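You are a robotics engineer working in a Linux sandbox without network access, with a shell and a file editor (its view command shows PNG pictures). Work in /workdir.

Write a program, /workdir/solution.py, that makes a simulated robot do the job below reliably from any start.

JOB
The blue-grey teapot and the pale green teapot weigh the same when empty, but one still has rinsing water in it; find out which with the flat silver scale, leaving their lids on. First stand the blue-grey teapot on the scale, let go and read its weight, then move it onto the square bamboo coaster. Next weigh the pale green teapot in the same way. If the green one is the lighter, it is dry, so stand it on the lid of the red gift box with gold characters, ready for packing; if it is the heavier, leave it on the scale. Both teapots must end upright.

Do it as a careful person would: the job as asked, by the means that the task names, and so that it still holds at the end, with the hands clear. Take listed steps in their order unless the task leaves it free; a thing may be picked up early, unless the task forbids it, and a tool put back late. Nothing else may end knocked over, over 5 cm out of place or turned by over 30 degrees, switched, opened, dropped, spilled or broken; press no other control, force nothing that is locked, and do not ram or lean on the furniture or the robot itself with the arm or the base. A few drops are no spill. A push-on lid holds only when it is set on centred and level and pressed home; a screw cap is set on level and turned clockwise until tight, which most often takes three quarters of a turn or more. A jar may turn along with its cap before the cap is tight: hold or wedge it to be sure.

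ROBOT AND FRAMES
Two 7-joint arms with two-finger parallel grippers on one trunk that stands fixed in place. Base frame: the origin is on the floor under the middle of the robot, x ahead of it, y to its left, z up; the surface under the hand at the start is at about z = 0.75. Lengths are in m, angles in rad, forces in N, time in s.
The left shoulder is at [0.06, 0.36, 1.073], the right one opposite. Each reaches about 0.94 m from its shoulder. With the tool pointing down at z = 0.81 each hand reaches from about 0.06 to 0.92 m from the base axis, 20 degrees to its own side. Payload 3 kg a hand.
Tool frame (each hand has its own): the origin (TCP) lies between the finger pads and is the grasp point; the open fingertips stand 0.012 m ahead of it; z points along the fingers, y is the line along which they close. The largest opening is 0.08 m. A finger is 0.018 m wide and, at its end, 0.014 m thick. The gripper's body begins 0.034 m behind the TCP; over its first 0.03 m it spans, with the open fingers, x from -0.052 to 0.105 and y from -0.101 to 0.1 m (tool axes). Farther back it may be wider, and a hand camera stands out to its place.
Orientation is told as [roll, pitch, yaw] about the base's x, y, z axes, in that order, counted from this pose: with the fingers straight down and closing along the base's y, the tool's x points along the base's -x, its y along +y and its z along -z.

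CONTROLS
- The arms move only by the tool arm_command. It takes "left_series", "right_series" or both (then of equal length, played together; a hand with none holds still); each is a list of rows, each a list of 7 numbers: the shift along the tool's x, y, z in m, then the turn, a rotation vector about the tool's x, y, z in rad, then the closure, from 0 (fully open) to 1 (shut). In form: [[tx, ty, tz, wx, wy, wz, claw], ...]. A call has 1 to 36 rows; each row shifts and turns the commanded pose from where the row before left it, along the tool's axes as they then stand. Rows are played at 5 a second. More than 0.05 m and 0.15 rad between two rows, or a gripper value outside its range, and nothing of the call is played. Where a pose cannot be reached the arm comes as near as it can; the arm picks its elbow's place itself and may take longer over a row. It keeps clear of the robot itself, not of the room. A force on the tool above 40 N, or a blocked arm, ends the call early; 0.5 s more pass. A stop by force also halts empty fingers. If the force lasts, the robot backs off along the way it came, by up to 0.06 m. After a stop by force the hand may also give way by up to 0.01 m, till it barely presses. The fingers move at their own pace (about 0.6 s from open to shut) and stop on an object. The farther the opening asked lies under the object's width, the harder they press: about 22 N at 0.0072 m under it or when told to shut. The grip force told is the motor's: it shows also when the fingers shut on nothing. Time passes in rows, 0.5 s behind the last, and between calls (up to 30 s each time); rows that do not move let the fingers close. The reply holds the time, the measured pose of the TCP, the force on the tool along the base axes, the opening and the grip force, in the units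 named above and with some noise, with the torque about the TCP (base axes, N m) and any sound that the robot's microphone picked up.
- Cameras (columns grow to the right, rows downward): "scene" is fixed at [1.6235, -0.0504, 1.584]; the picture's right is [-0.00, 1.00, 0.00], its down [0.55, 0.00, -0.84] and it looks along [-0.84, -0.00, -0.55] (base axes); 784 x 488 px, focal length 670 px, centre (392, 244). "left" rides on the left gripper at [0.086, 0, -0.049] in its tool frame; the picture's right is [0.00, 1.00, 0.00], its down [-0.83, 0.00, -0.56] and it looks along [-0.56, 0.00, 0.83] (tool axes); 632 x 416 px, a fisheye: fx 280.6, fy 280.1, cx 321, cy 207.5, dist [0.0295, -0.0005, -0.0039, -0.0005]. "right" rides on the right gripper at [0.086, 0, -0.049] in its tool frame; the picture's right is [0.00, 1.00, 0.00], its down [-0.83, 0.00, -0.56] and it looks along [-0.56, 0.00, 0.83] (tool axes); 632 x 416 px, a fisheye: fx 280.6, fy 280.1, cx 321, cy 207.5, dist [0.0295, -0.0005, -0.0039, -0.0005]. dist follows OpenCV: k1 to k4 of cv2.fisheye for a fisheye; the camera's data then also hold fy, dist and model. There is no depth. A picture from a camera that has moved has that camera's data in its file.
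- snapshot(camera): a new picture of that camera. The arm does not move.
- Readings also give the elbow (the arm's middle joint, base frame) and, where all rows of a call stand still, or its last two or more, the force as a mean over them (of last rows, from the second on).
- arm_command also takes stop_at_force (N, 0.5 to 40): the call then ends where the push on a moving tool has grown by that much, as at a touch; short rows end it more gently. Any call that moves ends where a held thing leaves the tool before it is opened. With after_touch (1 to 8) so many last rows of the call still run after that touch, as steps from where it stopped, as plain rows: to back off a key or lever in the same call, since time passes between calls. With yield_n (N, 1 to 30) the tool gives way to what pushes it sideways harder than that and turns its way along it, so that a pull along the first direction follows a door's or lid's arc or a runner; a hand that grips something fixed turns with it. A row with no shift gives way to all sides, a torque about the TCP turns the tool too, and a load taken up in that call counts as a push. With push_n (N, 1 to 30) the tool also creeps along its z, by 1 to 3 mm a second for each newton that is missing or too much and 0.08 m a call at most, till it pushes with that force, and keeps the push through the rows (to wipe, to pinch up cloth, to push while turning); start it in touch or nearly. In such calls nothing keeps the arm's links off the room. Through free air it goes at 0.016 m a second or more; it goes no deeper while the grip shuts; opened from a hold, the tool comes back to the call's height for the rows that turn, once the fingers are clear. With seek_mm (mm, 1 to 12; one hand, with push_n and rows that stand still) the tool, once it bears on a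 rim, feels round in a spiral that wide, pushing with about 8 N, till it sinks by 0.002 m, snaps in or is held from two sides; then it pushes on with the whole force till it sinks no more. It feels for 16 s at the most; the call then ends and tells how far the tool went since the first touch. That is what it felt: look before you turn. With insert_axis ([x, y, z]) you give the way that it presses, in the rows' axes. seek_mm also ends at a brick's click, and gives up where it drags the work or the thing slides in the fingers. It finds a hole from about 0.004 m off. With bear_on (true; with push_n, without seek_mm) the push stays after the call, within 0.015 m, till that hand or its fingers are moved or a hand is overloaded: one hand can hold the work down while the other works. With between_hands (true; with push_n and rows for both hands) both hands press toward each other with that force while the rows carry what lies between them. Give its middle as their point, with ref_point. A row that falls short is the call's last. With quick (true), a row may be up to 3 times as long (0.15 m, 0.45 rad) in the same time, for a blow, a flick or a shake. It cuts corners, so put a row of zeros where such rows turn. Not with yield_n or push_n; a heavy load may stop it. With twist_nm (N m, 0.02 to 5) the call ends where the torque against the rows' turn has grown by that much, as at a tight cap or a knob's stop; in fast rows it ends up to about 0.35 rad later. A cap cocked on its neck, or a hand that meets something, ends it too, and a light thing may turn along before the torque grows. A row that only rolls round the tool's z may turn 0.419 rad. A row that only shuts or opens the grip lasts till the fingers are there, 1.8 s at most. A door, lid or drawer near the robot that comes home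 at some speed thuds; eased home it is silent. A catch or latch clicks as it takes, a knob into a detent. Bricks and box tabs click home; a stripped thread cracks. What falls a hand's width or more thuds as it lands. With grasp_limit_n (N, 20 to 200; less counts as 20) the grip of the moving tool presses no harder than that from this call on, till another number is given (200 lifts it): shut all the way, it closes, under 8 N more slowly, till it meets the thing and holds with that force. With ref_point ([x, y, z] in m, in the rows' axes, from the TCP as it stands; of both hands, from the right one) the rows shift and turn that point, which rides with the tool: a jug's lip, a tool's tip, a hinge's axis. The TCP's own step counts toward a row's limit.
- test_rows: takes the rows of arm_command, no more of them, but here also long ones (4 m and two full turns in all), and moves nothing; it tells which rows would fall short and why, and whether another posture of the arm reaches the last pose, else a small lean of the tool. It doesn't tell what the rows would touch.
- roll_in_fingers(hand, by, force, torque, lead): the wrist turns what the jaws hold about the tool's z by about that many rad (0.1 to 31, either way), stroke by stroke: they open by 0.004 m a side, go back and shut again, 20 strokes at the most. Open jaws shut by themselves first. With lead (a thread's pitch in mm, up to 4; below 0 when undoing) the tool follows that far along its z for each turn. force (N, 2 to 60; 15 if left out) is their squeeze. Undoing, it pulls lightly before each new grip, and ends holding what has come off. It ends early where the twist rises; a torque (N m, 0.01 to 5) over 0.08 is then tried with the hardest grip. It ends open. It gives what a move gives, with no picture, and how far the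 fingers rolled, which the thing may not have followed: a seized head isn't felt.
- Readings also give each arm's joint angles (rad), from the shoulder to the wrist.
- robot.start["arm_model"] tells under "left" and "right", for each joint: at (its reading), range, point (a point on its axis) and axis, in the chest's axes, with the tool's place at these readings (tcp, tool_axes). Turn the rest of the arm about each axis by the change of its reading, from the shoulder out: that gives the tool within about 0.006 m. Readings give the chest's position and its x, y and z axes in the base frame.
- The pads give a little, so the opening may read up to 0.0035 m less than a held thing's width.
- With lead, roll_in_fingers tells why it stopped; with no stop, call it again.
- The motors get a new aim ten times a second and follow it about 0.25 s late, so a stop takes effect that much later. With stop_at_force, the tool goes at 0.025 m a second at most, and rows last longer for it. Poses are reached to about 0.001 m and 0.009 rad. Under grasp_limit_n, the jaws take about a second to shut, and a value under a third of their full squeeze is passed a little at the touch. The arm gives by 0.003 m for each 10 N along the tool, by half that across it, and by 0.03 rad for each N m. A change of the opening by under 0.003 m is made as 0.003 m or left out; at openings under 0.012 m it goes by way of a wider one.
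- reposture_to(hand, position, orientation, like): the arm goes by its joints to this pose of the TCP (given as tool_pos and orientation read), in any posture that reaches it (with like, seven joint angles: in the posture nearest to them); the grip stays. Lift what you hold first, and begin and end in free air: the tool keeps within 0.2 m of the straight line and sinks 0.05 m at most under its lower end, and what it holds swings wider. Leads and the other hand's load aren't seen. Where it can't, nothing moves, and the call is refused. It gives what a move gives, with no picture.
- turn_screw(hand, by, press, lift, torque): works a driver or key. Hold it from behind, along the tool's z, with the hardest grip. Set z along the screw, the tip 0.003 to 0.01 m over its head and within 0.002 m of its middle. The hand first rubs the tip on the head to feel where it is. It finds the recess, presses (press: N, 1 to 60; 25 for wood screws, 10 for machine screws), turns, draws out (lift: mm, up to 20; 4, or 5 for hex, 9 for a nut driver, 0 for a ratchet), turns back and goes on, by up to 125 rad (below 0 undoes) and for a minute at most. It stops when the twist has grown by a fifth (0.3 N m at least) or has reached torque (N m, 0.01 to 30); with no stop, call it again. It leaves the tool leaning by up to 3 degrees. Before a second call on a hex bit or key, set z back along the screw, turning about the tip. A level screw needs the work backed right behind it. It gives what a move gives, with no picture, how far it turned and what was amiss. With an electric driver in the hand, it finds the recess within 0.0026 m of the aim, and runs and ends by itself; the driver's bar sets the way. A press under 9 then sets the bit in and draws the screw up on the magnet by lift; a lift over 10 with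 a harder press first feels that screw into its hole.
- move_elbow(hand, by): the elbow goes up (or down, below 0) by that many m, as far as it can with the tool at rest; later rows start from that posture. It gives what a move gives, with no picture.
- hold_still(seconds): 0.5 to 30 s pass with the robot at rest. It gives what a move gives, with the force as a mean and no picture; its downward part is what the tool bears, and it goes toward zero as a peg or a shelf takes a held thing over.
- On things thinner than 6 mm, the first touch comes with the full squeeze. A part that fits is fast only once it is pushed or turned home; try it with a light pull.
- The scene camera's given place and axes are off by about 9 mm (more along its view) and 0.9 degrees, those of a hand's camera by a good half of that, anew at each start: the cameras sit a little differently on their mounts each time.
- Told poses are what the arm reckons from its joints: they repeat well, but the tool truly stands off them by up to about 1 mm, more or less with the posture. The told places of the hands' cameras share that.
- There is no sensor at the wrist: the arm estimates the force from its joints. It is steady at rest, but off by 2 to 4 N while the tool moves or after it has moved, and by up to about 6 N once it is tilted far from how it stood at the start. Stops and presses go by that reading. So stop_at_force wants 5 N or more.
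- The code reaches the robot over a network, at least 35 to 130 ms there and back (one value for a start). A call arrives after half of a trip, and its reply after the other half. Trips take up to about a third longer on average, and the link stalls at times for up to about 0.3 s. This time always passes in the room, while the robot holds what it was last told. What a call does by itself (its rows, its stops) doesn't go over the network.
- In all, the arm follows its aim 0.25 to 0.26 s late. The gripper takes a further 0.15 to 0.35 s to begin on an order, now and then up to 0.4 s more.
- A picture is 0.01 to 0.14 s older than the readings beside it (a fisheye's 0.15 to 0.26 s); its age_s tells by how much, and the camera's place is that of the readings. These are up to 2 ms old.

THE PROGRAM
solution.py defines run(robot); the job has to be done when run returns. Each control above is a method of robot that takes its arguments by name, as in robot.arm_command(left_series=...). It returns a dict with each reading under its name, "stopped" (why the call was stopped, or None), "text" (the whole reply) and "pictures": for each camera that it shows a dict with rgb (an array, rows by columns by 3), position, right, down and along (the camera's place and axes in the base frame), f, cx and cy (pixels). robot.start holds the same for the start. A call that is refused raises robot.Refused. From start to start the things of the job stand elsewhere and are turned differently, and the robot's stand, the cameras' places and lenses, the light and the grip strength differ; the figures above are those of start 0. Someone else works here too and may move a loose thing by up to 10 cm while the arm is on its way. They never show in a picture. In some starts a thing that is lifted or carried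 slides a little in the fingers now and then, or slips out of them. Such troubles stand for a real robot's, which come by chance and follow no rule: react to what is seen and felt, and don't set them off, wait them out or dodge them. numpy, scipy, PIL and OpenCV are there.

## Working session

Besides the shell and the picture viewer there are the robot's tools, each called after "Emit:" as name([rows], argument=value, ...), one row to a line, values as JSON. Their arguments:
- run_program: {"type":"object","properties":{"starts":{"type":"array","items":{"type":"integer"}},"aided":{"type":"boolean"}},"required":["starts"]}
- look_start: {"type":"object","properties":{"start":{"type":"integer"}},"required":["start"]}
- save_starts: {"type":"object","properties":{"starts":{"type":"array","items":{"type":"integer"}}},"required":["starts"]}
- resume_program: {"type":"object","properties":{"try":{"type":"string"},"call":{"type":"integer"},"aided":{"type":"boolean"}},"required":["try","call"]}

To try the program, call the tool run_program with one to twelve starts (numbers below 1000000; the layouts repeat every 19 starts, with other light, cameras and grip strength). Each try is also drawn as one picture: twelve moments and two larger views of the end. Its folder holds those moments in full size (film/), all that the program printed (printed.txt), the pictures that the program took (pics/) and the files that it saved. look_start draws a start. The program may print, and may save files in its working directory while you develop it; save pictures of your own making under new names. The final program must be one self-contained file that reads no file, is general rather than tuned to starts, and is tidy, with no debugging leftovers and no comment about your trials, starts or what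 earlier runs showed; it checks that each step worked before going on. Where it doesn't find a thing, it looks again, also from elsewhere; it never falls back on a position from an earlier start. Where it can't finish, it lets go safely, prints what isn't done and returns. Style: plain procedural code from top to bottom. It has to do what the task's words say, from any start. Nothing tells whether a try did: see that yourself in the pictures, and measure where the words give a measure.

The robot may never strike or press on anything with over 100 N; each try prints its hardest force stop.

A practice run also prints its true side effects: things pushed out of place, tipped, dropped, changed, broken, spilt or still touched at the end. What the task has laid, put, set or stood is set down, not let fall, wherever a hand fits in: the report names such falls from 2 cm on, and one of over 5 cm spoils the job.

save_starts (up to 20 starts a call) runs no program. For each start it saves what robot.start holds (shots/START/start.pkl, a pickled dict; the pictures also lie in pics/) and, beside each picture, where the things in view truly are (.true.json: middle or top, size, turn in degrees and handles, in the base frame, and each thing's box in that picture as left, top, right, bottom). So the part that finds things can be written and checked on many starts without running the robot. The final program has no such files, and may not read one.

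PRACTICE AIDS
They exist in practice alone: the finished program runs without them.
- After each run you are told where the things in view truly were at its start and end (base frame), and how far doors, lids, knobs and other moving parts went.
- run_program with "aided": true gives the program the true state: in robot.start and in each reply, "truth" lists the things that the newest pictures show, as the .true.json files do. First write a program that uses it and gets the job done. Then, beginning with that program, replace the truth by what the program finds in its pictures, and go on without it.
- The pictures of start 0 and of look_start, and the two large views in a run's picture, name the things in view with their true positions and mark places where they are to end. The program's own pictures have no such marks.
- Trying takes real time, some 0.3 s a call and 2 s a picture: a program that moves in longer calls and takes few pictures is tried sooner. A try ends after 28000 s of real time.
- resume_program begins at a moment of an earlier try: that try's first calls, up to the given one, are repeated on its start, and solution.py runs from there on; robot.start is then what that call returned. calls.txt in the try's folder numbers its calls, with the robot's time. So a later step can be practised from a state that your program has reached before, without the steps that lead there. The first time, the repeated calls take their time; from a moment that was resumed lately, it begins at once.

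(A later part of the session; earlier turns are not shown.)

Emit:
run_program(starts=[112,113,114,115,116,117,118,119,120,121,122,123], aided=false)

```text
start 112: the program ran to its end; ended at 349 s after 164 calls; force stops 0; side effects: none; picture: runs/022_start112/film.png
truly, at the start (base frame, m): teapot middle [0.73, 0.119, 0.778], turned -90.0 degrees; tea scale pan top [0.668, 0.27, 0.768], turned -90.0 degrees; bamboo coaster middle [0.27, 0.207, 0.753], turned -121.0 degrees; teapot middle [0.808, -0.24, 0.779], turned -178.0 degrees; small gift box lid middle [0.52, -0.12, 0.837], turned -90.0 degrees; teaspoon middle [0.595, 0.39, 0.757], turned 0.0 degrees; tea scale tare button middle [0.564, 0.215, 0.769], slid to -0.0 (shut 0.0, open 0.002); small gift box middle [0.52, -0.12, 0.798], turned -90.0 degrees; tea scale middle [0.65, 0.27, 0.759], turned -90.0 degrees; tea tin middle [0.705, 0.45, 0.805], turned -90.0 degrees; dial middle [0.58, 0.1, 0.798], turned to 0.0 degrees (shut 0.0, open 355.0); clay teapot lid middle [0.731, -0.088, 0.807], turned -90.0 degrees; tea timer middle [0.58, 0.1, 0.767], turned -90.0 degrees; pressed tea button middle [0.58, -0.375, 0.761], turned -90.0 degrees; teapot lid middle [0.73, 0.11, 0.81], turned -20.0 degrees; clay teapot middle [0.741, -0.09, 0.777], turned 164.0 degrees
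truly, at the end (base frame, m): teapot middle [0.283, 0.21, 0.785], turned -165.0 degrees; tea scale pan top [0.668, 0.27, 0.768], turned -90.0 degrees; bamboo coaster middle [0.27, 0.207, 0.753], turned -121.0 degrees; teapot middle [0.515, -0.119, 0.879], turned 0.0 degrees; small gift box lid middle [0.52, -0.12, 0.837], turned -90.0 degrees; tasting bowl middle [0.59, -0.54, 0.773], turned -90.0 degrees; pressed tea button middle [0.58, -0.405, 0.761], turned -90.0 degrees; tea dish middle [0.58, -0.39, 0.759], turned -90.0 degrees; pressed tea button middle [0.58, -0.375, 0.761], turned -90.0 degrees; teapot lid middle [0.275, 0.207, 0.817], turned -92.0 degrees; teaspoon middle [0.595, 0.39, 0.757], turned 0.0 degrees; teapot lid middle [0.524, -0.119, 0.912], turned 159.0 degrees; tea tin middle [0.705, 0.45, 0.805], turned -90.0 degrees; tea scale tare button middle [0.564, 0.215, 0.769], slid to -0.0 (shut 0.0, open 0.002); tea scale middle [0.65, 0.27, 0.759], turned -90.0 degrees
truly, parts that move: tea scale tare button slides from 0 (shut) to 2 (open) mm: -0 at the start, -0 to -0 on the way, -0 at the end; dial turns from 0 (shut) to 355 (open) degrees: 0 at the start, 0 to 0 on the way, 0 at the end; travel case lid turns from 0 (shut) to 125 (open) degrees: 3.9 at the start, 3.9 to 3.9 on the way, 3.9 at the end
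The blue-grey teapot weighs 199 g.
The pale green teapot weighs 159 g.
The pale green teapot is dry and stands on the gift box.

start 113: the program ran to its end; ended at 316 s after 145 calls; force stops 0; side effects: none; picture: runs/022_start113/film.png
truly, at the start (base frame, m): teapot middle [0.73, 0.069, 0.778], turned -90.0 degrees; tea scale pan top [0.668, 0.22, 0.768], turned -90.0 degrees; bamboo coaster middle [0.366, -0.02, 0.753], turned 48.0 degrees; teapot middle [0.808, -0.29, 0.779], turned -178.0 degrees; small gift box lid middle [0.52, -0.17, 0.837], turned -90.0 degrees; teapot lid middle [0.798, -0.29, 0.812], turned -18.0 degrees; clay teapot lid middle [0.731, -0.137, 0.807], turned -90.0 degrees; small gift box middle [0.52, -0.17, 0.798], turned -90.0 degrees; clay teapot middle [0.741, -0.14, 0.777], turned 164.0 degrees; worn gift box lid middle [0.793, -0.452, 0.82], turned -88.0 degrees; pressed tea button middle [0.58, -0.425, 0.761], turned -90.0 degrees; cork stopper middle [0.76, -0.066, 0.816], turned -90.0 degrees; tea cup middle [0.812, -0.194, 0.767], turned -90.0 degrees; tea dish middle [0.58, -0.44, 0.759], turned -90.0 degrees; pressed tea button middle [0.58, -0.455, 0.761], turned -90.0 degrees; tea scale tare button middle [0.564, 0.165, 0.769], slid to -0.0 (shut 0.0, open 0.002)
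truly, at the end (base frame, m): teapot middle [0.363, -0.012, 0.785], turned -75.0 degrees; tea scale pan top [0.668, 0.22, 0.768], turned -90.0 degrees; bamboo coaster middle [0.366, -0.02, 0.753], turned 48.0 degrees; teapot middle [0.509, -0.172, 0.879], turned 15.0 degrees; small gift box lid middle [0.52, -0.17, 0.837], turned -90.0 degrees; pressed tea button middle [0.58, -0.455, 0.761], turned -90.0 degrees; pressed tea button middle [0.58, -0.425, 0.761], turned -90.0 degrees; tea dish middle [0.58, -0.44, 0.759], turned -90.0 degrees; tasting bowl middle [0.59, -0.59, 0.773], turned -90.0 degrees; teapot lid middle [0.518, -0.17, 0.912], turned 175.0 degrees; teaspoon middle [0.595, 0.34, 0.757], turned 0.0 degrees; tea tin middle [0.705, 0.4, 0.805], turned -90.0 degrees; small gift box middle [0.52, -0.17, 0.798], turned -90.0 degrees
truly, parts that move: tea scale tare button slides from 0 (shut) to 2 (open) mm: -0 at the start, -0 to -0 on the way, -0 at the end; dial turns from 0 (shut) to 355 (open) degrees: 0 at the start, 0 to 0 on the way, 0 at the end; travel case lid turns from 0 (shut) to 125 (open) degrees: 3.9 at the start, 3.9 to 3.9 on the way, 3.9 at the end
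The blue-grey teapot weighs 199 g.
The pale green teapot weighs 159 g.
The pale green teapot is dry and stands on the gift box.

start 114: the program ran to its end; ended at 316 s after 146 calls; force stops 0; side effects: none; picture: runs/022_start114/film.png
truly, at the start (base frame, m): teapot middle [0.73, 0.069, 0.778], turned -90.0 degrees; tea scale pan top [0.668, 0.22, 0.768], turned -90.0 degrees; bamboo coaster middle [0.377, -0.005, 0.753], turned 27.0 degrees; teapot middle [0.808, -0.29, 0.779], turned -178.0 degrees; small gift box lid middle [0.52, -0.17, 0.837], turned -90.0 degrees; small gift box middle [0.52, -0.17, 0.798], turned -90.0 degrees; tea scale middle [0.65, 0.22, 0.759], turned -90.0 degrees; tea tin middle [0.705, 0.4, 0.805], turned -90.0 degrees; clay teapot lid middle [0.731, -0.138, 0.807], turned -90.0 degrees; tea scale tare button middle [0.564, 0.165, 0.769], slid to -0.0 (shut 0.0, open 0.002); teaspoon middle [0.595, 0.34, 0.757], turned 0.0 degrees; pressed tea button middle [0.58, -0.425, 0.761], turned -90.0 degrees; tea dish middle [0.58, -0.44, 0.759], turned -90.0 degrees; clay teapot middle [0.741, -0.14, 0.777], turned 164.0 degrees; pressed tea button middle [0.58, -0.455, 0.761], turned -90.0 degrees; dial middle [0.58, 0.05, 0.798], turned to 0.0 degrees (shut 0.0, open 355.0)
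truly, at the end (base frame, m): teapot middle [0.366, 0.005, 0.785], turned -45.0 degrees; tea scale pan top [0.668, 0.22, 0.768], turned -90.0 degrees; bamboo coaster middle [0.377, -0.005, 0.753], turned 27.0 degrees; teapot middle [0.51, -0.172, 0.879], turned 15.0 degrees; small gift box lid middle [0.52, -0.17, 0.837], turned -90.0 degrees; pressed tea button middle [0.58, -0.455, 0.761], turned -90.0 degrees; pressed tea button middle [0.58, -0.425, 0.761], turned -90.0 degrees; tea dish middle [0.58, -0.44, 0.759], turned -90.0 degrees; tasting bowl middle [0.59, -0.59, 0.773], turned -90.0 degrees; teapot lid middle [0.519, -0.169, 0.912], turned 175.0 degrees; teaspoon middle [0.595, 0.34, 0.757], turned 0.0 degrees; tea tin middle [0.705, 0.4, 0.805], turned -90.0 degrees; small gift box middle [0.52, -0.17, 0.798], turned -90.0 degrees
truly, parts that move: tea scale tare button slides from 0 (shut) to 2 (open) mm: -0 at the start, -0 to -0 on the way, -0 at the end; dial turns from 0 (shut) to 355 (open) degrees: 0 at the start, 0 to 0 on the way, 0 at the end; travel case lid turns from 0 (shut) to 125 (open) degrees: 3.9 at the start, 3.9 to 3.9 on the way, 3.9 at the end
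The blue-grey teapot weighs 199 g.
The pale green teapot weighs 159 g.
The pale green teapot is dry and stands on the gift box.

start 115: the program ran to its end; ended at 401 s after 185 calls; force stops 0; side effects: none; picture: runs/022_start115/film.png
truly, at the start (base frame, m): teapot middle [0.73, 0.069, 0.778], turned -90.0 degrees; tea scale pan top [0.668, 0.22, 0.768], turned -90.0 degrees; bamboo coaster middle [0.442, 0.205, 0.753], turned 1.0 degrees; teapot middle [0.808, -0.29, 0.779], turned -178.0 degrees; small gift box lid middle [0.52, -0.17, 0.837], turned -90.0 degrees; small gift box middle [0.52, -0.17, 0.798], turned -90.0 degrees; tea scale tare button middle [0.564, 0.165, 0.769], slid to -0.0 (shut 0.0, open 0.002); dial middle [0.58, 0.05, 0.798], turned to 0.0 degrees (shut 0.0, open 355.0); tea scale middle [0.65, 0.22, 0.759], turned -90.0 degrees; clay teapot lid middle [0.731, -0.138, 0.807], turned -90.0 degrees; teaspoon middle [0.595, 0.34, 0.757], turned 0.0 degrees; tea timer middle [0.58, 0.05, 0.767], turned -90.0 degrees; cork stopper middle [0.759, -0.067, 0.816], turned -90.0 degrees; clay teapot middle [0.741, -0.14, 0.777], turned 164.0 degrees; tea tin middle [0.705, 0.4, 0.805], turned -90.0 degrees; teapot lid middle [0.73, 0.06, 0.81], turned -20.0 degrees
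truly, at the end (base frame, m): teapot middle [0.433, 0.204, 0.785], turned 0.0 degrees; tea scale pan top [0.668, 0.22, 0.768], turned -90.0 degrees; bamboo coaster middle [0.442, 0.205, 0.753], turned 1.0 degrees; teapot middle [0.504, -0.173, 0.879], turned 15.0 degrees; small gift box lid middle [0.52, -0.17, 0.837], turned -90.0 degrees; pressed tea button middle [0.58, -0.455, 0.761], turned -90.0 degrees; pressed tea button middle [0.58, -0.425, 0.761], turned -90.0 degrees; tea dish middle [0.58, -0.44, 0.759], turned -90.0 degrees; tasting bowl middle [0.59, -0.59, 0.773], turned -90.0 degrees; teapot lid middle [0.512, -0.17, 0.912], turned 175.0 degrees; teapot lid middle [0.442, 0.201, 0.817], turned 73.0 degrees; teaspoon middle [0.595, 0.34, 0.757], turned 0.0 degrees; tea tin middle [0.705, 0.4, 0.805], turned -90.0 degrees; small gift box middle [0.52, -0.17, 0.798], turned -90.0 degrees
truly, parts that move: tea scale tare button slides from 0 (shut) to 2 (open) mm: -0 at the start, -0 to -0 on the way, -0 at the end; dial turns from 0 (shut) to 355 (open) degrees: 0 at the start, 0 to 0 on the way, 0 at the end; travel case lid turns from 0 (shut) to 125 (open) degrees: 3.9 at the start, 3.9 to 3.9 on the way, 3.9 at the end
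The blue-grey teapot slipped out of the fingers.
The blue-grey teapot weighs 199 g.
The pale green teapot weighs 159 g.
The pale green teapot is dry and stands on the gift box.

start 116: the program ran to its end; ended at 304 s after 144 calls; force stops 0; side effects: none; picture: runs/022_start116/film.png
truly, at the start (base frame, m): teapot middle [0.68, 0.019, 0.778], turned -90.0 degrees; tea scale pan top [0.618, 0.17, 0.768], turned -90.0 degrees; bamboo coaster middle [0.301, 0.024, 0.753], turned -29.0 degrees; teapot middle [0.758, -0.34, 0.779], turned -178.0 degrees; small gift box lid middle [0.47, -0.22, 0.837], turned -90.0 degrees; tea tin middle [0.655, 0.35, 0.805], turned -90.0 degrees; teaspoon middle [0.545, 0.29, 0.757], turned 0.0 degrees; teapot lid middle [0.748, -0.34, 0.812], turned -18.0 degrees; clay teapot lid middle [0.681, -0.188, 0.807], turned -90.0 degrees; tea scale middle [0.6, 0.17, 0.759], turned -90.0 degrees; tea scale tare button middle [0.514, 0.115, 0.769], slid to -0.0 (shut 0.0, open 0.002); cork stopper middle [0.709, -0.117, 0.816], turned -90.0 degrees; clay teapot middle [0.691, -0.19, 0.777], turned 164.0 degrees; worn gift box lid middle [0.743, -0.503, 0.82], turned -88.0 degrees; small gift box middle [0.47, -0.22, 0.798], turned -90.0 degrees; tea cup middle [0.762, -0.244, 0.767], turned -90.0 degrees
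truly, at the end (base frame, m): teapot middle [0.3, 0.036, 0.785], turned -90.0 degrees; tea scale pan top [0.618, 0.17, 0.768], turned -90.0 degrees; bamboo coaster middle [0.301, 0.024, 0.753], turned -29.0 degrees; teapot middle [0.463, -0.222, 0.879], turned 15.0 degrees; small gift box lid middle [0.47, -0.22, 0.837], turned -90.0 degrees; teapot lid middle [0.472, -0.22, 0.912], turned 175.0 degrees; pressed tea button middle [0.53, -0.475, 0.761], turned -90.0 degrees; pressed tea button middle [0.53, -0.505, 0.761], turned -90.0 degrees; tea dish middle [0.53, -0.49, 0.759], turned -90.0 degrees; tasting bowl middle [0.54, -0.64, 0.773], turned -90.0 degrees; small gift box middle [0.47, -0.22, 0.798], turned -90.0 degrees; tea tin middle [0.655, 0.35, 0.805], turned -90.0 degrees; teaspoon middle [0.545, 0.29, 0.757], turned 0.0 degrees; worn gift box lid middle [0.743, -0.503, 0.82], turned -88.0 degrees
truly, parts that move: tea scale tare button slides from 0 (shut) to 2 (open) mm: -0 at the start, -0 to -0 on the way, -0 at the end; dial turns from 0 (shut) to 355 (open) degrees: 0 at the start, 0 to 0 on the way, 0 at the end; travel case lid turns from 0 (shut) to 125 (open) degrees: 3.9 at the start, 3.9 to 3.9 on the way, 3.9 at the end
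The blue-grey teapot weighs 199 g.
The pale green teapot weighs 159 g.
The pale green teapot is dry and stands on the gift box.

start 117: the program ran to its end; ended at 312 s after 144 calls; force stops 0; side effects: none; picture: runs/022_start117/film.png
truly, at the start (base frame, m): teapot middle [0.68, 0.019, 0.778], turned -90.0 degrees; tea scale pan top [0.618, 0.17, 0.768], turned -90.0 degrees; bamboo coaster middle [0.439, -0.016, 0.753], turned 84.0 degrees; teapot middle [0.758, -0.34, 0.779], turned -178.0 degrees; small gift box lid middle [0.47, -0.22, 0.837], turned -90.0 degrees; tea scale tare button middle [0.514, 0.115, 0.769], slid to -0.0 (shut 0.0, open 0.002); tea scale middle [0.6, 0.17, 0.759], turned -90.0 degrees; small gift box middle [0.47, -0.22, 0.798], turned -90.0 degrees; dial middle [0.53, 0.0, 0.798], turned to 0.0 degrees (shut 0.0, open 355.0); clay teapot lid middle [0.681, -0.187, 0.807], turned -90.0 degrees; teaspoon middle [0.545, 0.29, 0.757], turned 0.0 degrees; teapot lid middle [0.68, 0.01, 0.81], turned -19.0 degrees; cork stopper middle [0.71, -0.116, 0.816], turned -90.0 degrees; tea tin middle [0.655, 0.35, 0.805], turned -90.0 degrees; tea timer middle [0.53, 0.0, 0.767], turned -90.0 degrees; clay teapot middle [0.691, -0.19, 0.777], turned 164.0 degrees
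truly, at the end (base frame, m): teapot middle [0.429, -0.011, 0.785], turned -30.0 degrees; tea scale pan top [0.618, 0.17, 0.768], turned -90.0 degrees; bamboo coaster middle [0.439, -0.016, 0.753], turned 83.0 degrees; teapot middle [0.46, -0.223, 0.879], turned 15.0 degrees; small gift box lid middle [0.47, -0.22, 0.837], turned -90.0 degrees; teapot lid middle [0.469, -0.22, 0.912], turned 175.0 degrees; pressed tea button middle [0.53, -0.475, 0.761], turned -90.0 degrees; pressed tea button middle [0.53, -0.505, 0.761], turned -90.0 degrees; tea dish middle [0.53, -0.49, 0.759], turned -90.0 degrees; tasting bowl middle [0.54, -0.64, 0.773], turned -90.0 degrees; small gift box middle [0.47, -0.22, 0.798], turned -90.0 degrees; tea tin middle [0.655, 0.35, 0.805], turned -90.0 degrees; teaspoon middle [0.545, 0.29, 0.757], turned 0.0 degrees; worn gift box lid middle [0.743, -0.502, 0.82], turned -88.0 degrees
truly, parts that move: tea scale tare button slides from 0 (shut) to 2 (open) mm: -0 at the start, -0 to -0 on the way, -0 at the end; dial turns from 0 (shut) to 355 (open) degrees: 0 at the start, 0 to 0 on the way, 0 at the end; travel case lid turns from 0 (shut) to 125 (open) degrees: 3.9 at the start, 3.9 to 3.9 on the way, 3.9 at the end
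The blue-grey teapot weighs 199 g.
The pale green teapot weighs 159 g.
The pale green teapot is dry and stands on the gift box.

start 118: the program ran to its end; ended at 364 s after 168 calls; force stops 0; side effects: none; picture: runs/022_start118/film.png
truly, at the start (base frame, m): teapot middle [0.73, 0.069, 0.778], turned -90.0 degrees; tea scale pan top [0.668, 0.22, 0.768], turned -90.0 degrees; bamboo coaster middle [0.322, 0.242, 0.753], turned -79.0 degrees; teapot middle [0.808, -0.29, 0.779], turned -178.0 degrees; small gift box lid middle [0.52, -0.17, 0.837], turned -90.0 degrees; small gift box middle [0.52, -0.17, 0.798], turned -90.0 degrees; clay teapot lid middle [0.731, -0.138, 0.807], turned -90.0 degrees; dial middle [0.58, 0.05, 0.798], turned to 0.0 degrees (shut 0.0, open 355.0); cork stopper middle [0.759, -0.067, 0.816], turned -90.0 degrees; clay teapot middle [0.741, -0.14, 0.777], turned 164.0 degrees; tea timer middle [0.58, 0.05, 0.767], turned -90.0 degrees; tea caddy middle [0.759, -0.067, 0.782], turned -90.0 degrees; teapot lid middle [0.73, 0.06, 0.81], turned -20.0 degrees; teapot lid middle [0.798, -0.29, 0.812], turned -18.0 degrees; teaspoon middle [0.595, 0.34, 0.757], turned 0.0 degrees; tea scale tare button middle [0.564, 0.165, 0.769], slid to -0.0 (shut 0.0, open 0.002)
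truly, at the end (base frame, m): teapot middle [0.329, 0.251, 0.785], turned -135.0 degrees; tea scale pan top [0.668, 0.22, 0.768], turned -90.0 degrees; bamboo coaster middle [0.322, 0.242, 0.753], turned -79.0 degrees; teapot middle [0.512, -0.172, 0.879], turned 15.0 degrees; small gift box lid middle [0.52, -0.17, 0.837], turned -90.0 degrees; teapot lid middle [0.322, 0.244, 0.817], turned -64.0 degrees; pressed tea button middle [0.58, -0.455, 0.761], turned -90.0 degrees; pressed tea button middle [0.58, -0.425, 0.761], turned -90.0 degrees; tea dish middle [0.58, -0.44, 0.759], turned -90.0 degrees; tasting bowl middle [0.59, -0.59, 0.773], turned -90.0 degrees; teapot lid middle [0.519, -0.171, 0.912], turned 175.0 degrees; teaspoon middle [0.595, 0.34, 0.757], turned 0.0 degrees; tea tin middle [0.705, 0.4, 0.805], turned -90.0 degrees; small gift box middle [0.52, -0.17, 0.798], turned -90.0 degrees
truly, parts that move: dial turns from 0 (shut) to 355 (open) degrees: 0 at the start, 0 to 0 on the way, 0 at the end; tea scale tare button slides from 0 (shut) to 2 (open) mm: -0 at the start, -0 to -0 on the way, -0 at the end; travel case lid turns from 0 (shut) to 125 (open) degrees: 3.9 at the start, 3.9 to 3.9 on the way, 3.9 at the end
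The blue-grey teapot weighs 199 g.
The pale green teapot slipped out of the fingers.
The pale green teapot weighs 159 g.
The pale green teapot is dry and stands on the gift box.

start 119: the program ran to its end; ended at 355 s after 165 calls; force stops 0; side effects: none; picture: runs/022_start119/film.png
truly, at the start (base frame, m): teapot middle [0.73, 0.119, 0.778], turned -90.0 degrees; tea scale pan top [0.668, 0.27, 0.768], turned -90.0 degrees; bamboo coaster middle [0.411, 0.041, 0.753], turned 153.0 degrees; teapot middle [0.808, -0.24, 0.779], turned -178.0 degrees; small gift box lid middle [0.52, -0.12, 0.837], turned -90.0 degrees; tea scale tare button middle [0.564, 0.215, 0.769], slid to -0.0 (shut 0.0, open 0.002); dial middle [0.58, 0.1, 0.798], turned to 0.0 degrees (shut 0.0, open 355.0); teapot lid middle [0.798, -0.24, 0.812], turned -18.0 degrees; worn gift box lid middle [0.793, -0.402, 0.82], turned -88.0 degrees; pressed tea button middle [0.58, -0.375, 0.761], turned -90.0 degrees; tea scale middle [0.65, 0.27, 0.759], turned -90.0 degrees; clay teapot lid middle [0.731, -0.087, 0.807], turned -90.0 degrees; tea timer middle [0.58, 0.1, 0.767], turned -90.0 degrees; tea dish middle [0.58, -0.39, 0.759], turned -90.0 degrees; pressed tea button middle [0.58, -0.405, 0.761], turned -90.0 degrees; small gift box middle [0.52, -0.12, 0.798], turned -90.0 degrees
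truly, at the end (base frame, m): teapot middle [0.399, 0.046, 0.785], turned -15.0 degrees; tea scale pan top [0.668, 0.27, 0.768], turned -90.0 degrees; bamboo coaster middle [0.411, 0.041, 0.753], turned 153.0 degrees; teapot middle [0.497, -0.117, 0.879], turned -2.0 degrees; small gift box lid middle [0.52, -0.12, 0.837], turned -90.0 degrees; tasting bowl middle [0.59, -0.54, 0.773], turned -90.0 degrees; pressed tea button middle [0.58, -0.405, 0.761], turned -90.0 degrees; tea dish middle [0.58, -0.39, 0.759], turned -90.0 degrees; pressed tea button middle [0.58, -0.375, 0.761], turned -90.0 degrees; teaspoon middle [0.595, 0.39, 0.757], turned 0.0 degrees; teapot lid middle [0.509, -0.116, 0.912], turned 158.0 degrees; tea tin middle [0.705, 0.45, 0.805], turned -90.0 degrees; tea scale tare button middle [0.564, 0.215, 0.769], slid to -0.0 (shut 0.0, open 0.002); tea scale middle [0.65, 0.27, 0.759], turned -90.0 degrees
truly, parts that move: tea scale tare button slides from 0 (shut) to 2 (open) mm: -0 at the start, -0 to -0 on the way, -0 at the end; dial turns from 0 (shut) to 355 (open) degrees: 0 at the start, 0 to 0 on the way, 0 at the end; travel case lid turns from 0 (shut) to 125 (open) degrees: 3.9 at the start, 3.9 to 3.9 on the way, 3.9 at the end
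The blue-grey teapot weighs 199 g.
The pale green teapot weighs 159 g.
The pale green teapot is dry and stands on the gift box.

start 120: the program ran to its end; ended at 357 s after 163 calls; force stops 0; side effects: none; picture: runs/022_start120/film.png
truly, at the start (base frame, m): teapot middle [0.73, 0.119, 0.778], turned -90.0 degrees; tea scale pan top [0.668, 0.27, 0.768], turned -90.0 degrees; bamboo coaster middle [0.295, 0.194, 0.753], turned 172.0 degrees; teapot middle [0.808, -0.24, 0.779], turned -178.0 degrees; small gift box lid middle [0.52, -0.12, 0.837], turned -90.0 degrees; tea scale tare button middle [0.564, 0.215, 0.769], slid to -0.0 (shut 0.0, open 0.002); dial middle [0.58, 0.1, 0.798], turned to 0.0 degrees (shut 0.0, open 355.0); clay teapot lid middle [0.731, -0.088, 0.807], turned -90.0 degrees; cork stopper middle [0.759, -0.017, 0.816], turned -90.0 degrees; tea timer middle [0.58, 0.1, 0.767], turned -90.0 degrees; clay teapot middle [0.741, -0.09, 0.777], turned 164.0 degrees; small gift box middle [0.52, -0.12, 0.798], turned -90.0 degrees; tea scale middle [0.65, 0.27, 0.759], turned -90.0 degrees; tea caddy middle [0.759, -0.017, 0.782], turned -90.0 degrees; teapot lid middle [0.798, -0.24, 0.812], turned -18.0 degrees; tea cup middle [0.812, -0.144, 0.767], turned -90.0 degrees
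truly, at the end (base frame, m): teapot middle [0.302, 0.198, 0.785], turned -150.0 degrees; tea scale pan top [0.668, 0.27, 0.768], turned -90.0 degrees; bamboo coaster middle [0.295, 0.194, 0.753], turned 172.0 degrees; teapot middle [0.511, -0.12, 0.879], turned 0.0 degrees; small gift box lid middle [0.52, -0.12, 0.837], turned -90.0 degrees; tasting bowl middle [0.59, -0.54, 0.773], turned -90.0 degrees; pressed tea button middle [0.58, -0.405, 0.761], turned -90.0 degrees; tea dish middle [0.58, -0.39, 0.759], turned -90.0 degrees; pressed tea button middle [0.58, -0.375, 0.761], turned -90.0 degrees; teapot lid middle [0.295, 0.193, 0.817], turned -79.0 degrees; teaspoon middle [0.595, 0.39, 0.757], turned 0.0 degrees; teapot lid middle [0.52, -0.12, 0.912], turned 160.0 degrees; tea tin middle [0.705, 0.45, 0.805], turned -90.0 degrees; tea scale tare button middle [0.564, 0.215, 0.769], slid to -0.0 (shut 0.0, open 0.002); tea scale middle [0.65, 0.27, 0.759], turned -90.0 degrees
truly, parts that move: tea scale tare button slides from 0 (shut) to 2 (open) mm: -0 at the start, -0 to -0 on the way, -0 at the end; dial turns from 0 (shut) to 355 (open) degrees: 0 at the start, 0 to 0 on the way, 0 at the end; travel case lid turns from 0 (shut) to 125 (open) degrees: 3.9 at the start, 3.9 to 3.9 on the way, 3.9 at the end
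The blue-grey teapot weighs 199 g.
The pale green teapot weighs 159 g.
The pale green teapot is dry and stands on the gift box.

start 121: the program ran to its end; ended at 357 s after 164 calls; force stops 0; side effects: none; picture: runs/022_start121/film.png
truly, at the start (base frame, m): teapot middle [0.73, 0.119, 0.778], turned -90.0 degrees; tea scale pan top [0.668, 0.27, 0.768], turned -90.0 degrees; bamboo coaster middle [0.35, 0.043, 0.753], turned -75.0 degrees; teapot middle [0.808, -0.24, 0.779], turned -178.0 degrees; small gift box lid middle [0.52, -0.12, 0.837], turned -90.0 degrees; small gift box middle [0.52, -0.12, 0.798], turned -90.0 degrees; clay teapot lid middle [0.731, -0.088, 0.807], turned -90.0 degrees; dial middle [0.58, 0.1, 0.798], turned to 0.0 degrees (shut 0.0, open 355.0); tea scale tare button middle [0.564, 0.215, 0.769], slid to -0.0 (shut 0.0, open 0.002); tea scale middle [0.65, 0.27, 0.759], turned -90.0 degrees; clay teapot middle [0.741, -0.09, 0.777], turned 164.0 degrees; teapot lid middle [0.73, 0.11, 0.81], turned -20.0 degrees; cork stopper middle [0.759, -0.017, 0.816], turned -90.0 degrees; tea timer middle [0.58, 0.1, 0.767], turned -90.0 degrees; teapot lid middle [0.798, -0.24, 0.812], turned -18.0 degrees; pressed tea button middle [0.58, -0.375, 0.761], turned -90.0 degrees
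truly, at the end (base frame, m): teapot middle [0.351, 0.053, 0.785], turned -90.0 degrees; tea scale pan top [0.668, 0.27, 0.768], turned -90.0 degrees; bamboo coaster middle [0.35, 0.043, 0.753], turned -75.0 degrees; teapot middle [0.511, -0.121, 0.879], turned 0.0 degrees; small gift box lid middle [0.52, -0.12, 0.837], turned -90.0 degrees; tasting bowl middle [0.59, -0.54, 0.773], turned -90.0 degrees; pressed tea button middle [0.58, -0.405, 0.761], turned -90.0 degrees; tea dish middle [0.58, -0.39, 0.759], turned -90.0 degrees; pressed tea button middle [0.58, -0.375, 0.761], turned -90.0 degrees; teaspoon middle [0.595, 0.39, 0.757], turned 0.0 degrees; teapot lid middle [0.521, -0.122, 0.912], turned 159.0 degrees; tea tin middle [0.705, 0.45, 0.805], turned -90.0 degrees; tea scale tare button middle [0.564, 0.215, 0.769], slid to -0.0 (shut 0.0, open 0.002); tea scale middle [0.65, 0.27, 0.759], turned -90.0 degrees
truly, parts that move: dial turns from 0 (shut) to 355 (open) degrees: 0 at the start, 0 to 0 on the way, 0 at the end; tea scale tare button slides from 0 (shut) to 2 (open) mm: -0 at the start, -0 to -0 on the way, -0 at the end; travel case lid turns from 0 (shut) to 125 (open) degrees: 3.9 at the start, 3.9 to 3.9 on the way, 3.9 at the end
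The blue-grey teapot weighs 199 g.
The pale green teapot weighs 159 g.
The pale green teapot is dry and stands on the gift box.

start 122: the program ran to its end; ended at 328 s after 145 calls; force stops 0; side effects: none; picture: runs/022_start122/film.png
truly, at the start (base frame, m): teapot middle [0.73, 0.019, 0.778], turned -90.0 degrees; tea scale pan top [0.668, 0.17, 0.768], turned -90.0 degrees; bamboo coaster middle [0.269, -0.04, 0.753], turned 71.0 degrees; teapot middle [0.808, -0.34, 0.779], turned -178.0 degrees; small gift box lid middle [0.52, -0.22, 0.837], turned -90.0 degrees; tea scale tare button middle [0.564, 0.115, 0.769], slid to -0.0 (shut 0.0, open 0.002); small gift box middle [0.52, -0.22, 0.798], turned -90.0 degrees; dial middle [0.58, 0.0, 0.798], turned to 0.0 degrees (shut 0.0, open 355.0); tea scale middle [0.65, 0.17, 0.759], turned -90.0 degrees; tea timer middle [0.58, 0.0, 0.767], turned -90.0 degrees; teaspoon middle [0.595, 0.29, 0.757], turned 0.0 degrees; clay teapot lid middle [0.731, -0.188, 0.807], turned -90.0 degrees; teapot lid middle [0.73, 0.01, 0.81], turned -20.0 degrees; tea tin middle [0.705, 0.35, 0.805], turned -90.0 degrees; pressed tea button middle [0.58, -0.475, 0.761], turned -90.0 degrees; clay teapot middle [0.741, -0.19, 0.777], turned 164.0 degrees
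truly, at the end (base frame, m): teapot middle [0.277, -0.039, 0.785], turned -164.0 degrees; tea scale pan top [0.668, 0.17, 0.768], turned -90.0 degrees; bamboo coaster middle [0.269, -0.04, 0.753], turned 71.0 degrees; teapot middle [0.51, -0.221, 0.879], turned 15.0 degrees; small gift box lid middle [0.52, -0.22, 0.837], turned -90.0 degrees; teapot lid middle [0.519, -0.218, 0.912], turned 175.0 degrees; pressed tea button middle [0.58, -0.475, 0.761], turned -90.0 degrees; pressed tea button middle [0.58, -0.505, 0.761], turned -90.0 degrees; tea dish middle [0.58, -0.49, 0.759], turned -90.0 degrees; tasting bowl middle [0.59, -0.64, 0.773], turned -90.0 degrees; small gift box middle [0.52, -0.22, 0.798], turned -90.0 degrees; teaspoon middle [0.595, 0.29, 0.757], turned 0.0 degrees; tea tin middle [0.705, 0.35, 0.805], turned -90.0 degrees
truly, parts that move: tea scale tare button slides from 0 (shut) to 2 (open) mm: -0 at the start, -0 to -0 on the way, -0 at the end; dial turns from 0 (shut) to 355 (open) degrees: 0 at the start, 0 to 0 on the way, 0 at the end; travel case lid turns from 0 (shut) to 125 (open) degrees: 3.9 at the start, 3.9 to 3.9 on the way, 3.9 at the end
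The blue-grey teapot weighs 199 g.
The pale green teapot weighs 159 g.
The pale green teapot is dry and stands on the gift box.

start 123: the program ran to its end; ended at 355 s after 164 calls; force stops 0; side effects: none; picture: runs/022_start123/film.png
truly, at the start (base frame, m): teapot middle [0.73, 0.119, 0.778], turned -90.0 degrees; tea scale pan top [0.668, 0.27, 0.768], turned -90.0 degrees; bamboo coaster middle [0.375, 0.052, 0.753], turned 18.0 degrees; teapot middle [0.808, -0.24, 0.779], turned -178.0 degrees; small gift box lid middle [0.52, -0.12, 0.837], turned -90.0 degrees; tea scale tare button middle [0.564, 0.215, 0.769], slid to -0.0 (shut 0.0, open 0.002); dial middle [0.58, 0.1, 0.798], turned to 0.0 degrees (shut 0.0, open 355.0); tea scale middle [0.65, 0.27, 0.759], turned -90.0 degrees; small gift box middle [0.52, -0.12, 0.798], turned -90.0 degrees; teaspoon middle [0.595, 0.39, 0.757], turned 0.0 degrees; tea timer middle [0.58, 0.1, 0.767], turned -90.0 degrees; teapot lid middle [0.73, 0.11, 0.81], turned -20.0 degrees; tea tin middle [0.705, 0.45, 0.805], turned -90.0 degrees; clay teapot lid middle [0.731, -0.088, 0.807], turned -90.0 degrees; pressed tea button middle [0.58, -0.375, 0.761], turned -90.0 degrees; clay teapot middle [0.741, -0.09, 0.777], turned 164.0 degrees
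truly, at the end (base frame, m): teapot middle [0.367, 0.057, 0.785], turned -45.0 degrees; tea scale pan top [0.668, 0.27, 0.768], turned -90.0 degrees; bamboo coaster middle [0.375, 0.052, 0.753], turned 18.0 degrees; teapot middle [0.508, -0.12, 0.879], turned 0.0 degrees; small gift box lid middle [0.52, -0.12, 0.837], turned -90.0 degrees; tasting bowl middle [0.59, -0.54, 0.773], turned -90.0 degrees; pressed tea button middle [0.58, -0.405, 0.761], turned -90.0 degrees; tea dish middle [0.58, -0.39, 0.759], turned -90.0 degrees; pressed tea button middle [0.58, -0.375, 0.761], turned -90.0 degrees; teaspoon middle [0.595, 0.39, 0.757], turned 0.0 degrees; teapot lid middle [0.519, -0.12, 0.912], turned 160.0 degrees; tea tin middle [0.705, 0.45, 0.805], turned -90.0 degrees; tea scale tare button middle [0.564, 0.215, 0.769], slid to -0.0 (shut 0.0, open 0.002); tea scale middle [0.65, 0.27, 0.759], turned -90.0 degrees
truly, parts that move: tea scale tare button slides from 0 (shut) to 2 (open) mm: -0 at the start, -0 to -0 on the way, -0 at the end; dial turns from 0 (shut) to 355 (open) degrees: 0 at the start, 0 to 0 on the way, 0 at the end; travel case lid turns from 0 (shut) to 125 (open) degrees: 3.9 at the start, 3.9 to 3.9 on the way, 3.9 at the end
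The blue-grey teapot weighs 199 g.
The pale green teapot weighs 159 g.
The pale green teapot is dry and stands on the gift box.
```

View /workdir/runs/022_start115/film.png

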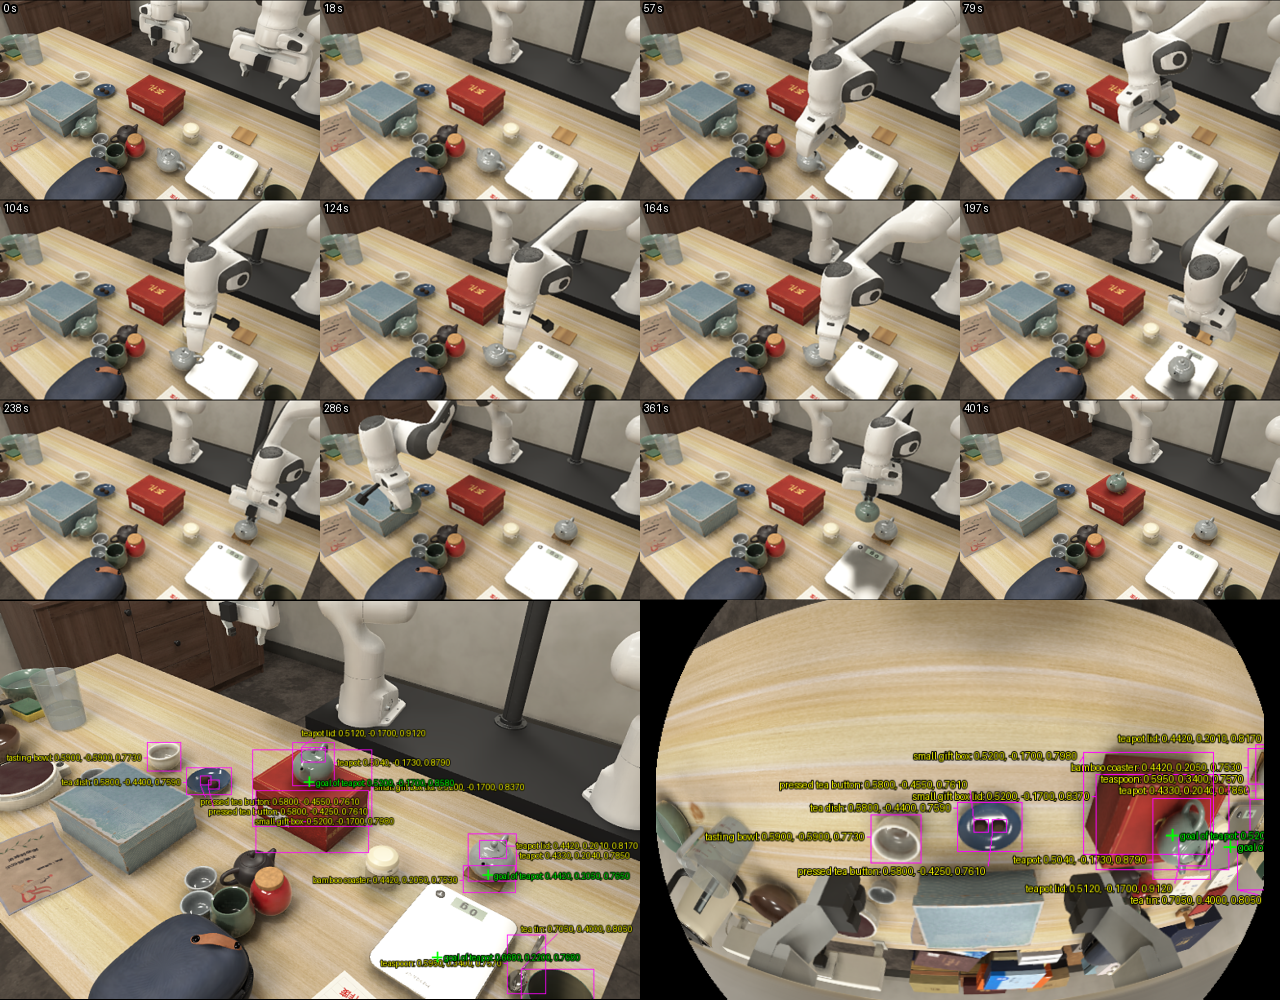

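View /workdir/runs/022_start118/film.png

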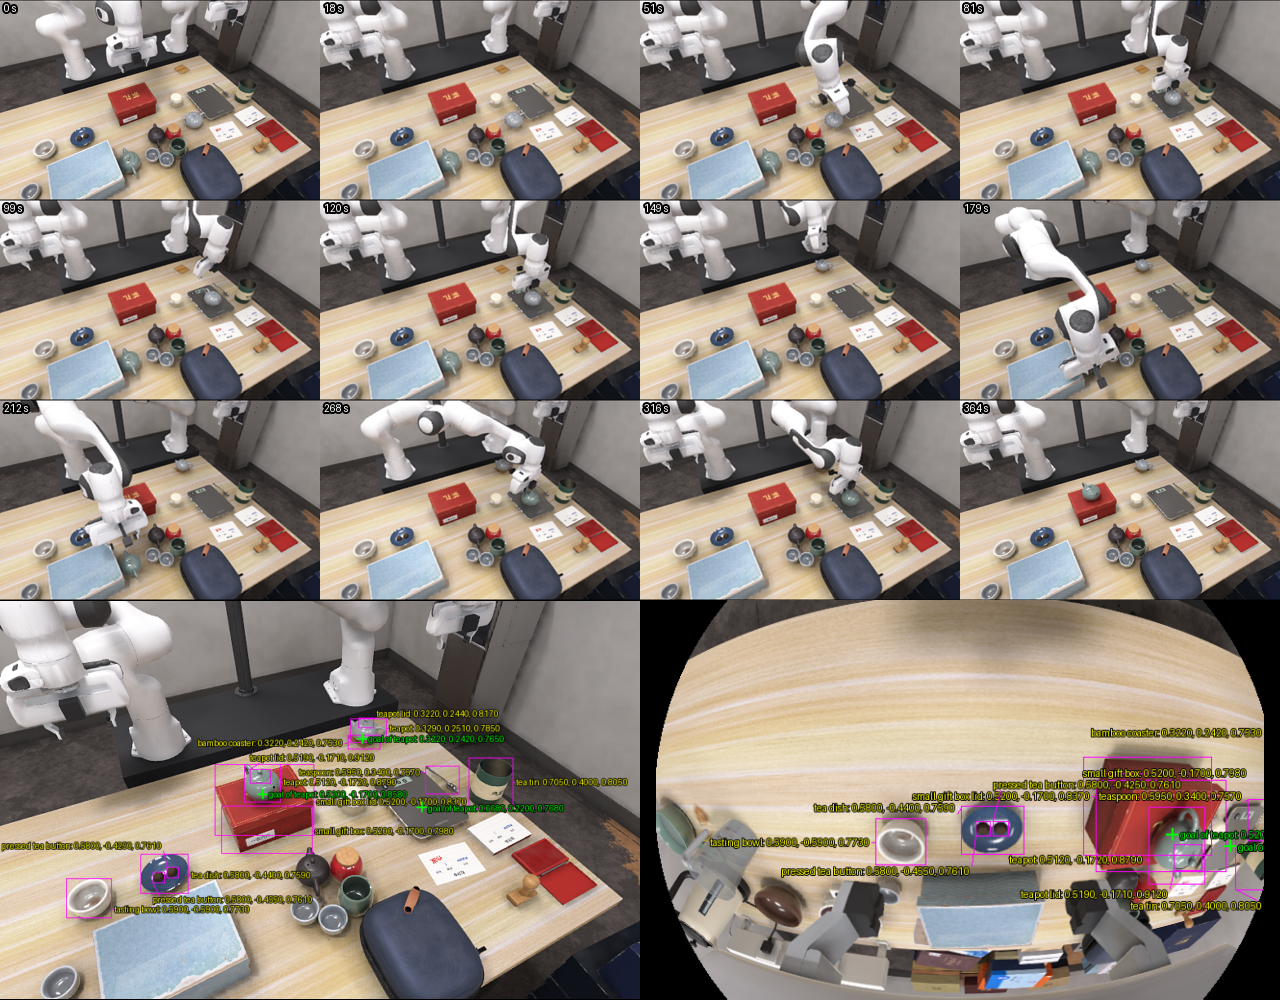

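```bash
cd /workdir && ls runs/022_start115 runs/022_start115/film && cat runs/022_start115/printed.txt && grep -n -i -E "left|slip|thud|stopped" runs/022_start115/calls.txt | head -5
```

```text
runs/022_start115:
calls.txt
film
film.png
pics
printed.txt
solution.py

runs/022_start115/film:
00_0s.png
01_18s.png
02_57s.png
03_79s.png
04_104s.png
05_124s.png
06_164s.png
07_197s.png
08_238s.png
09_286s.png
10_361s.png
11_401s.png
The blue-grey teapot slipped out of the fingers.
The blue-grey teapot weighs 199 g.
The pale green teapot weighs 159 g.
The pale green teapot is dry and stands on the gift box.
```

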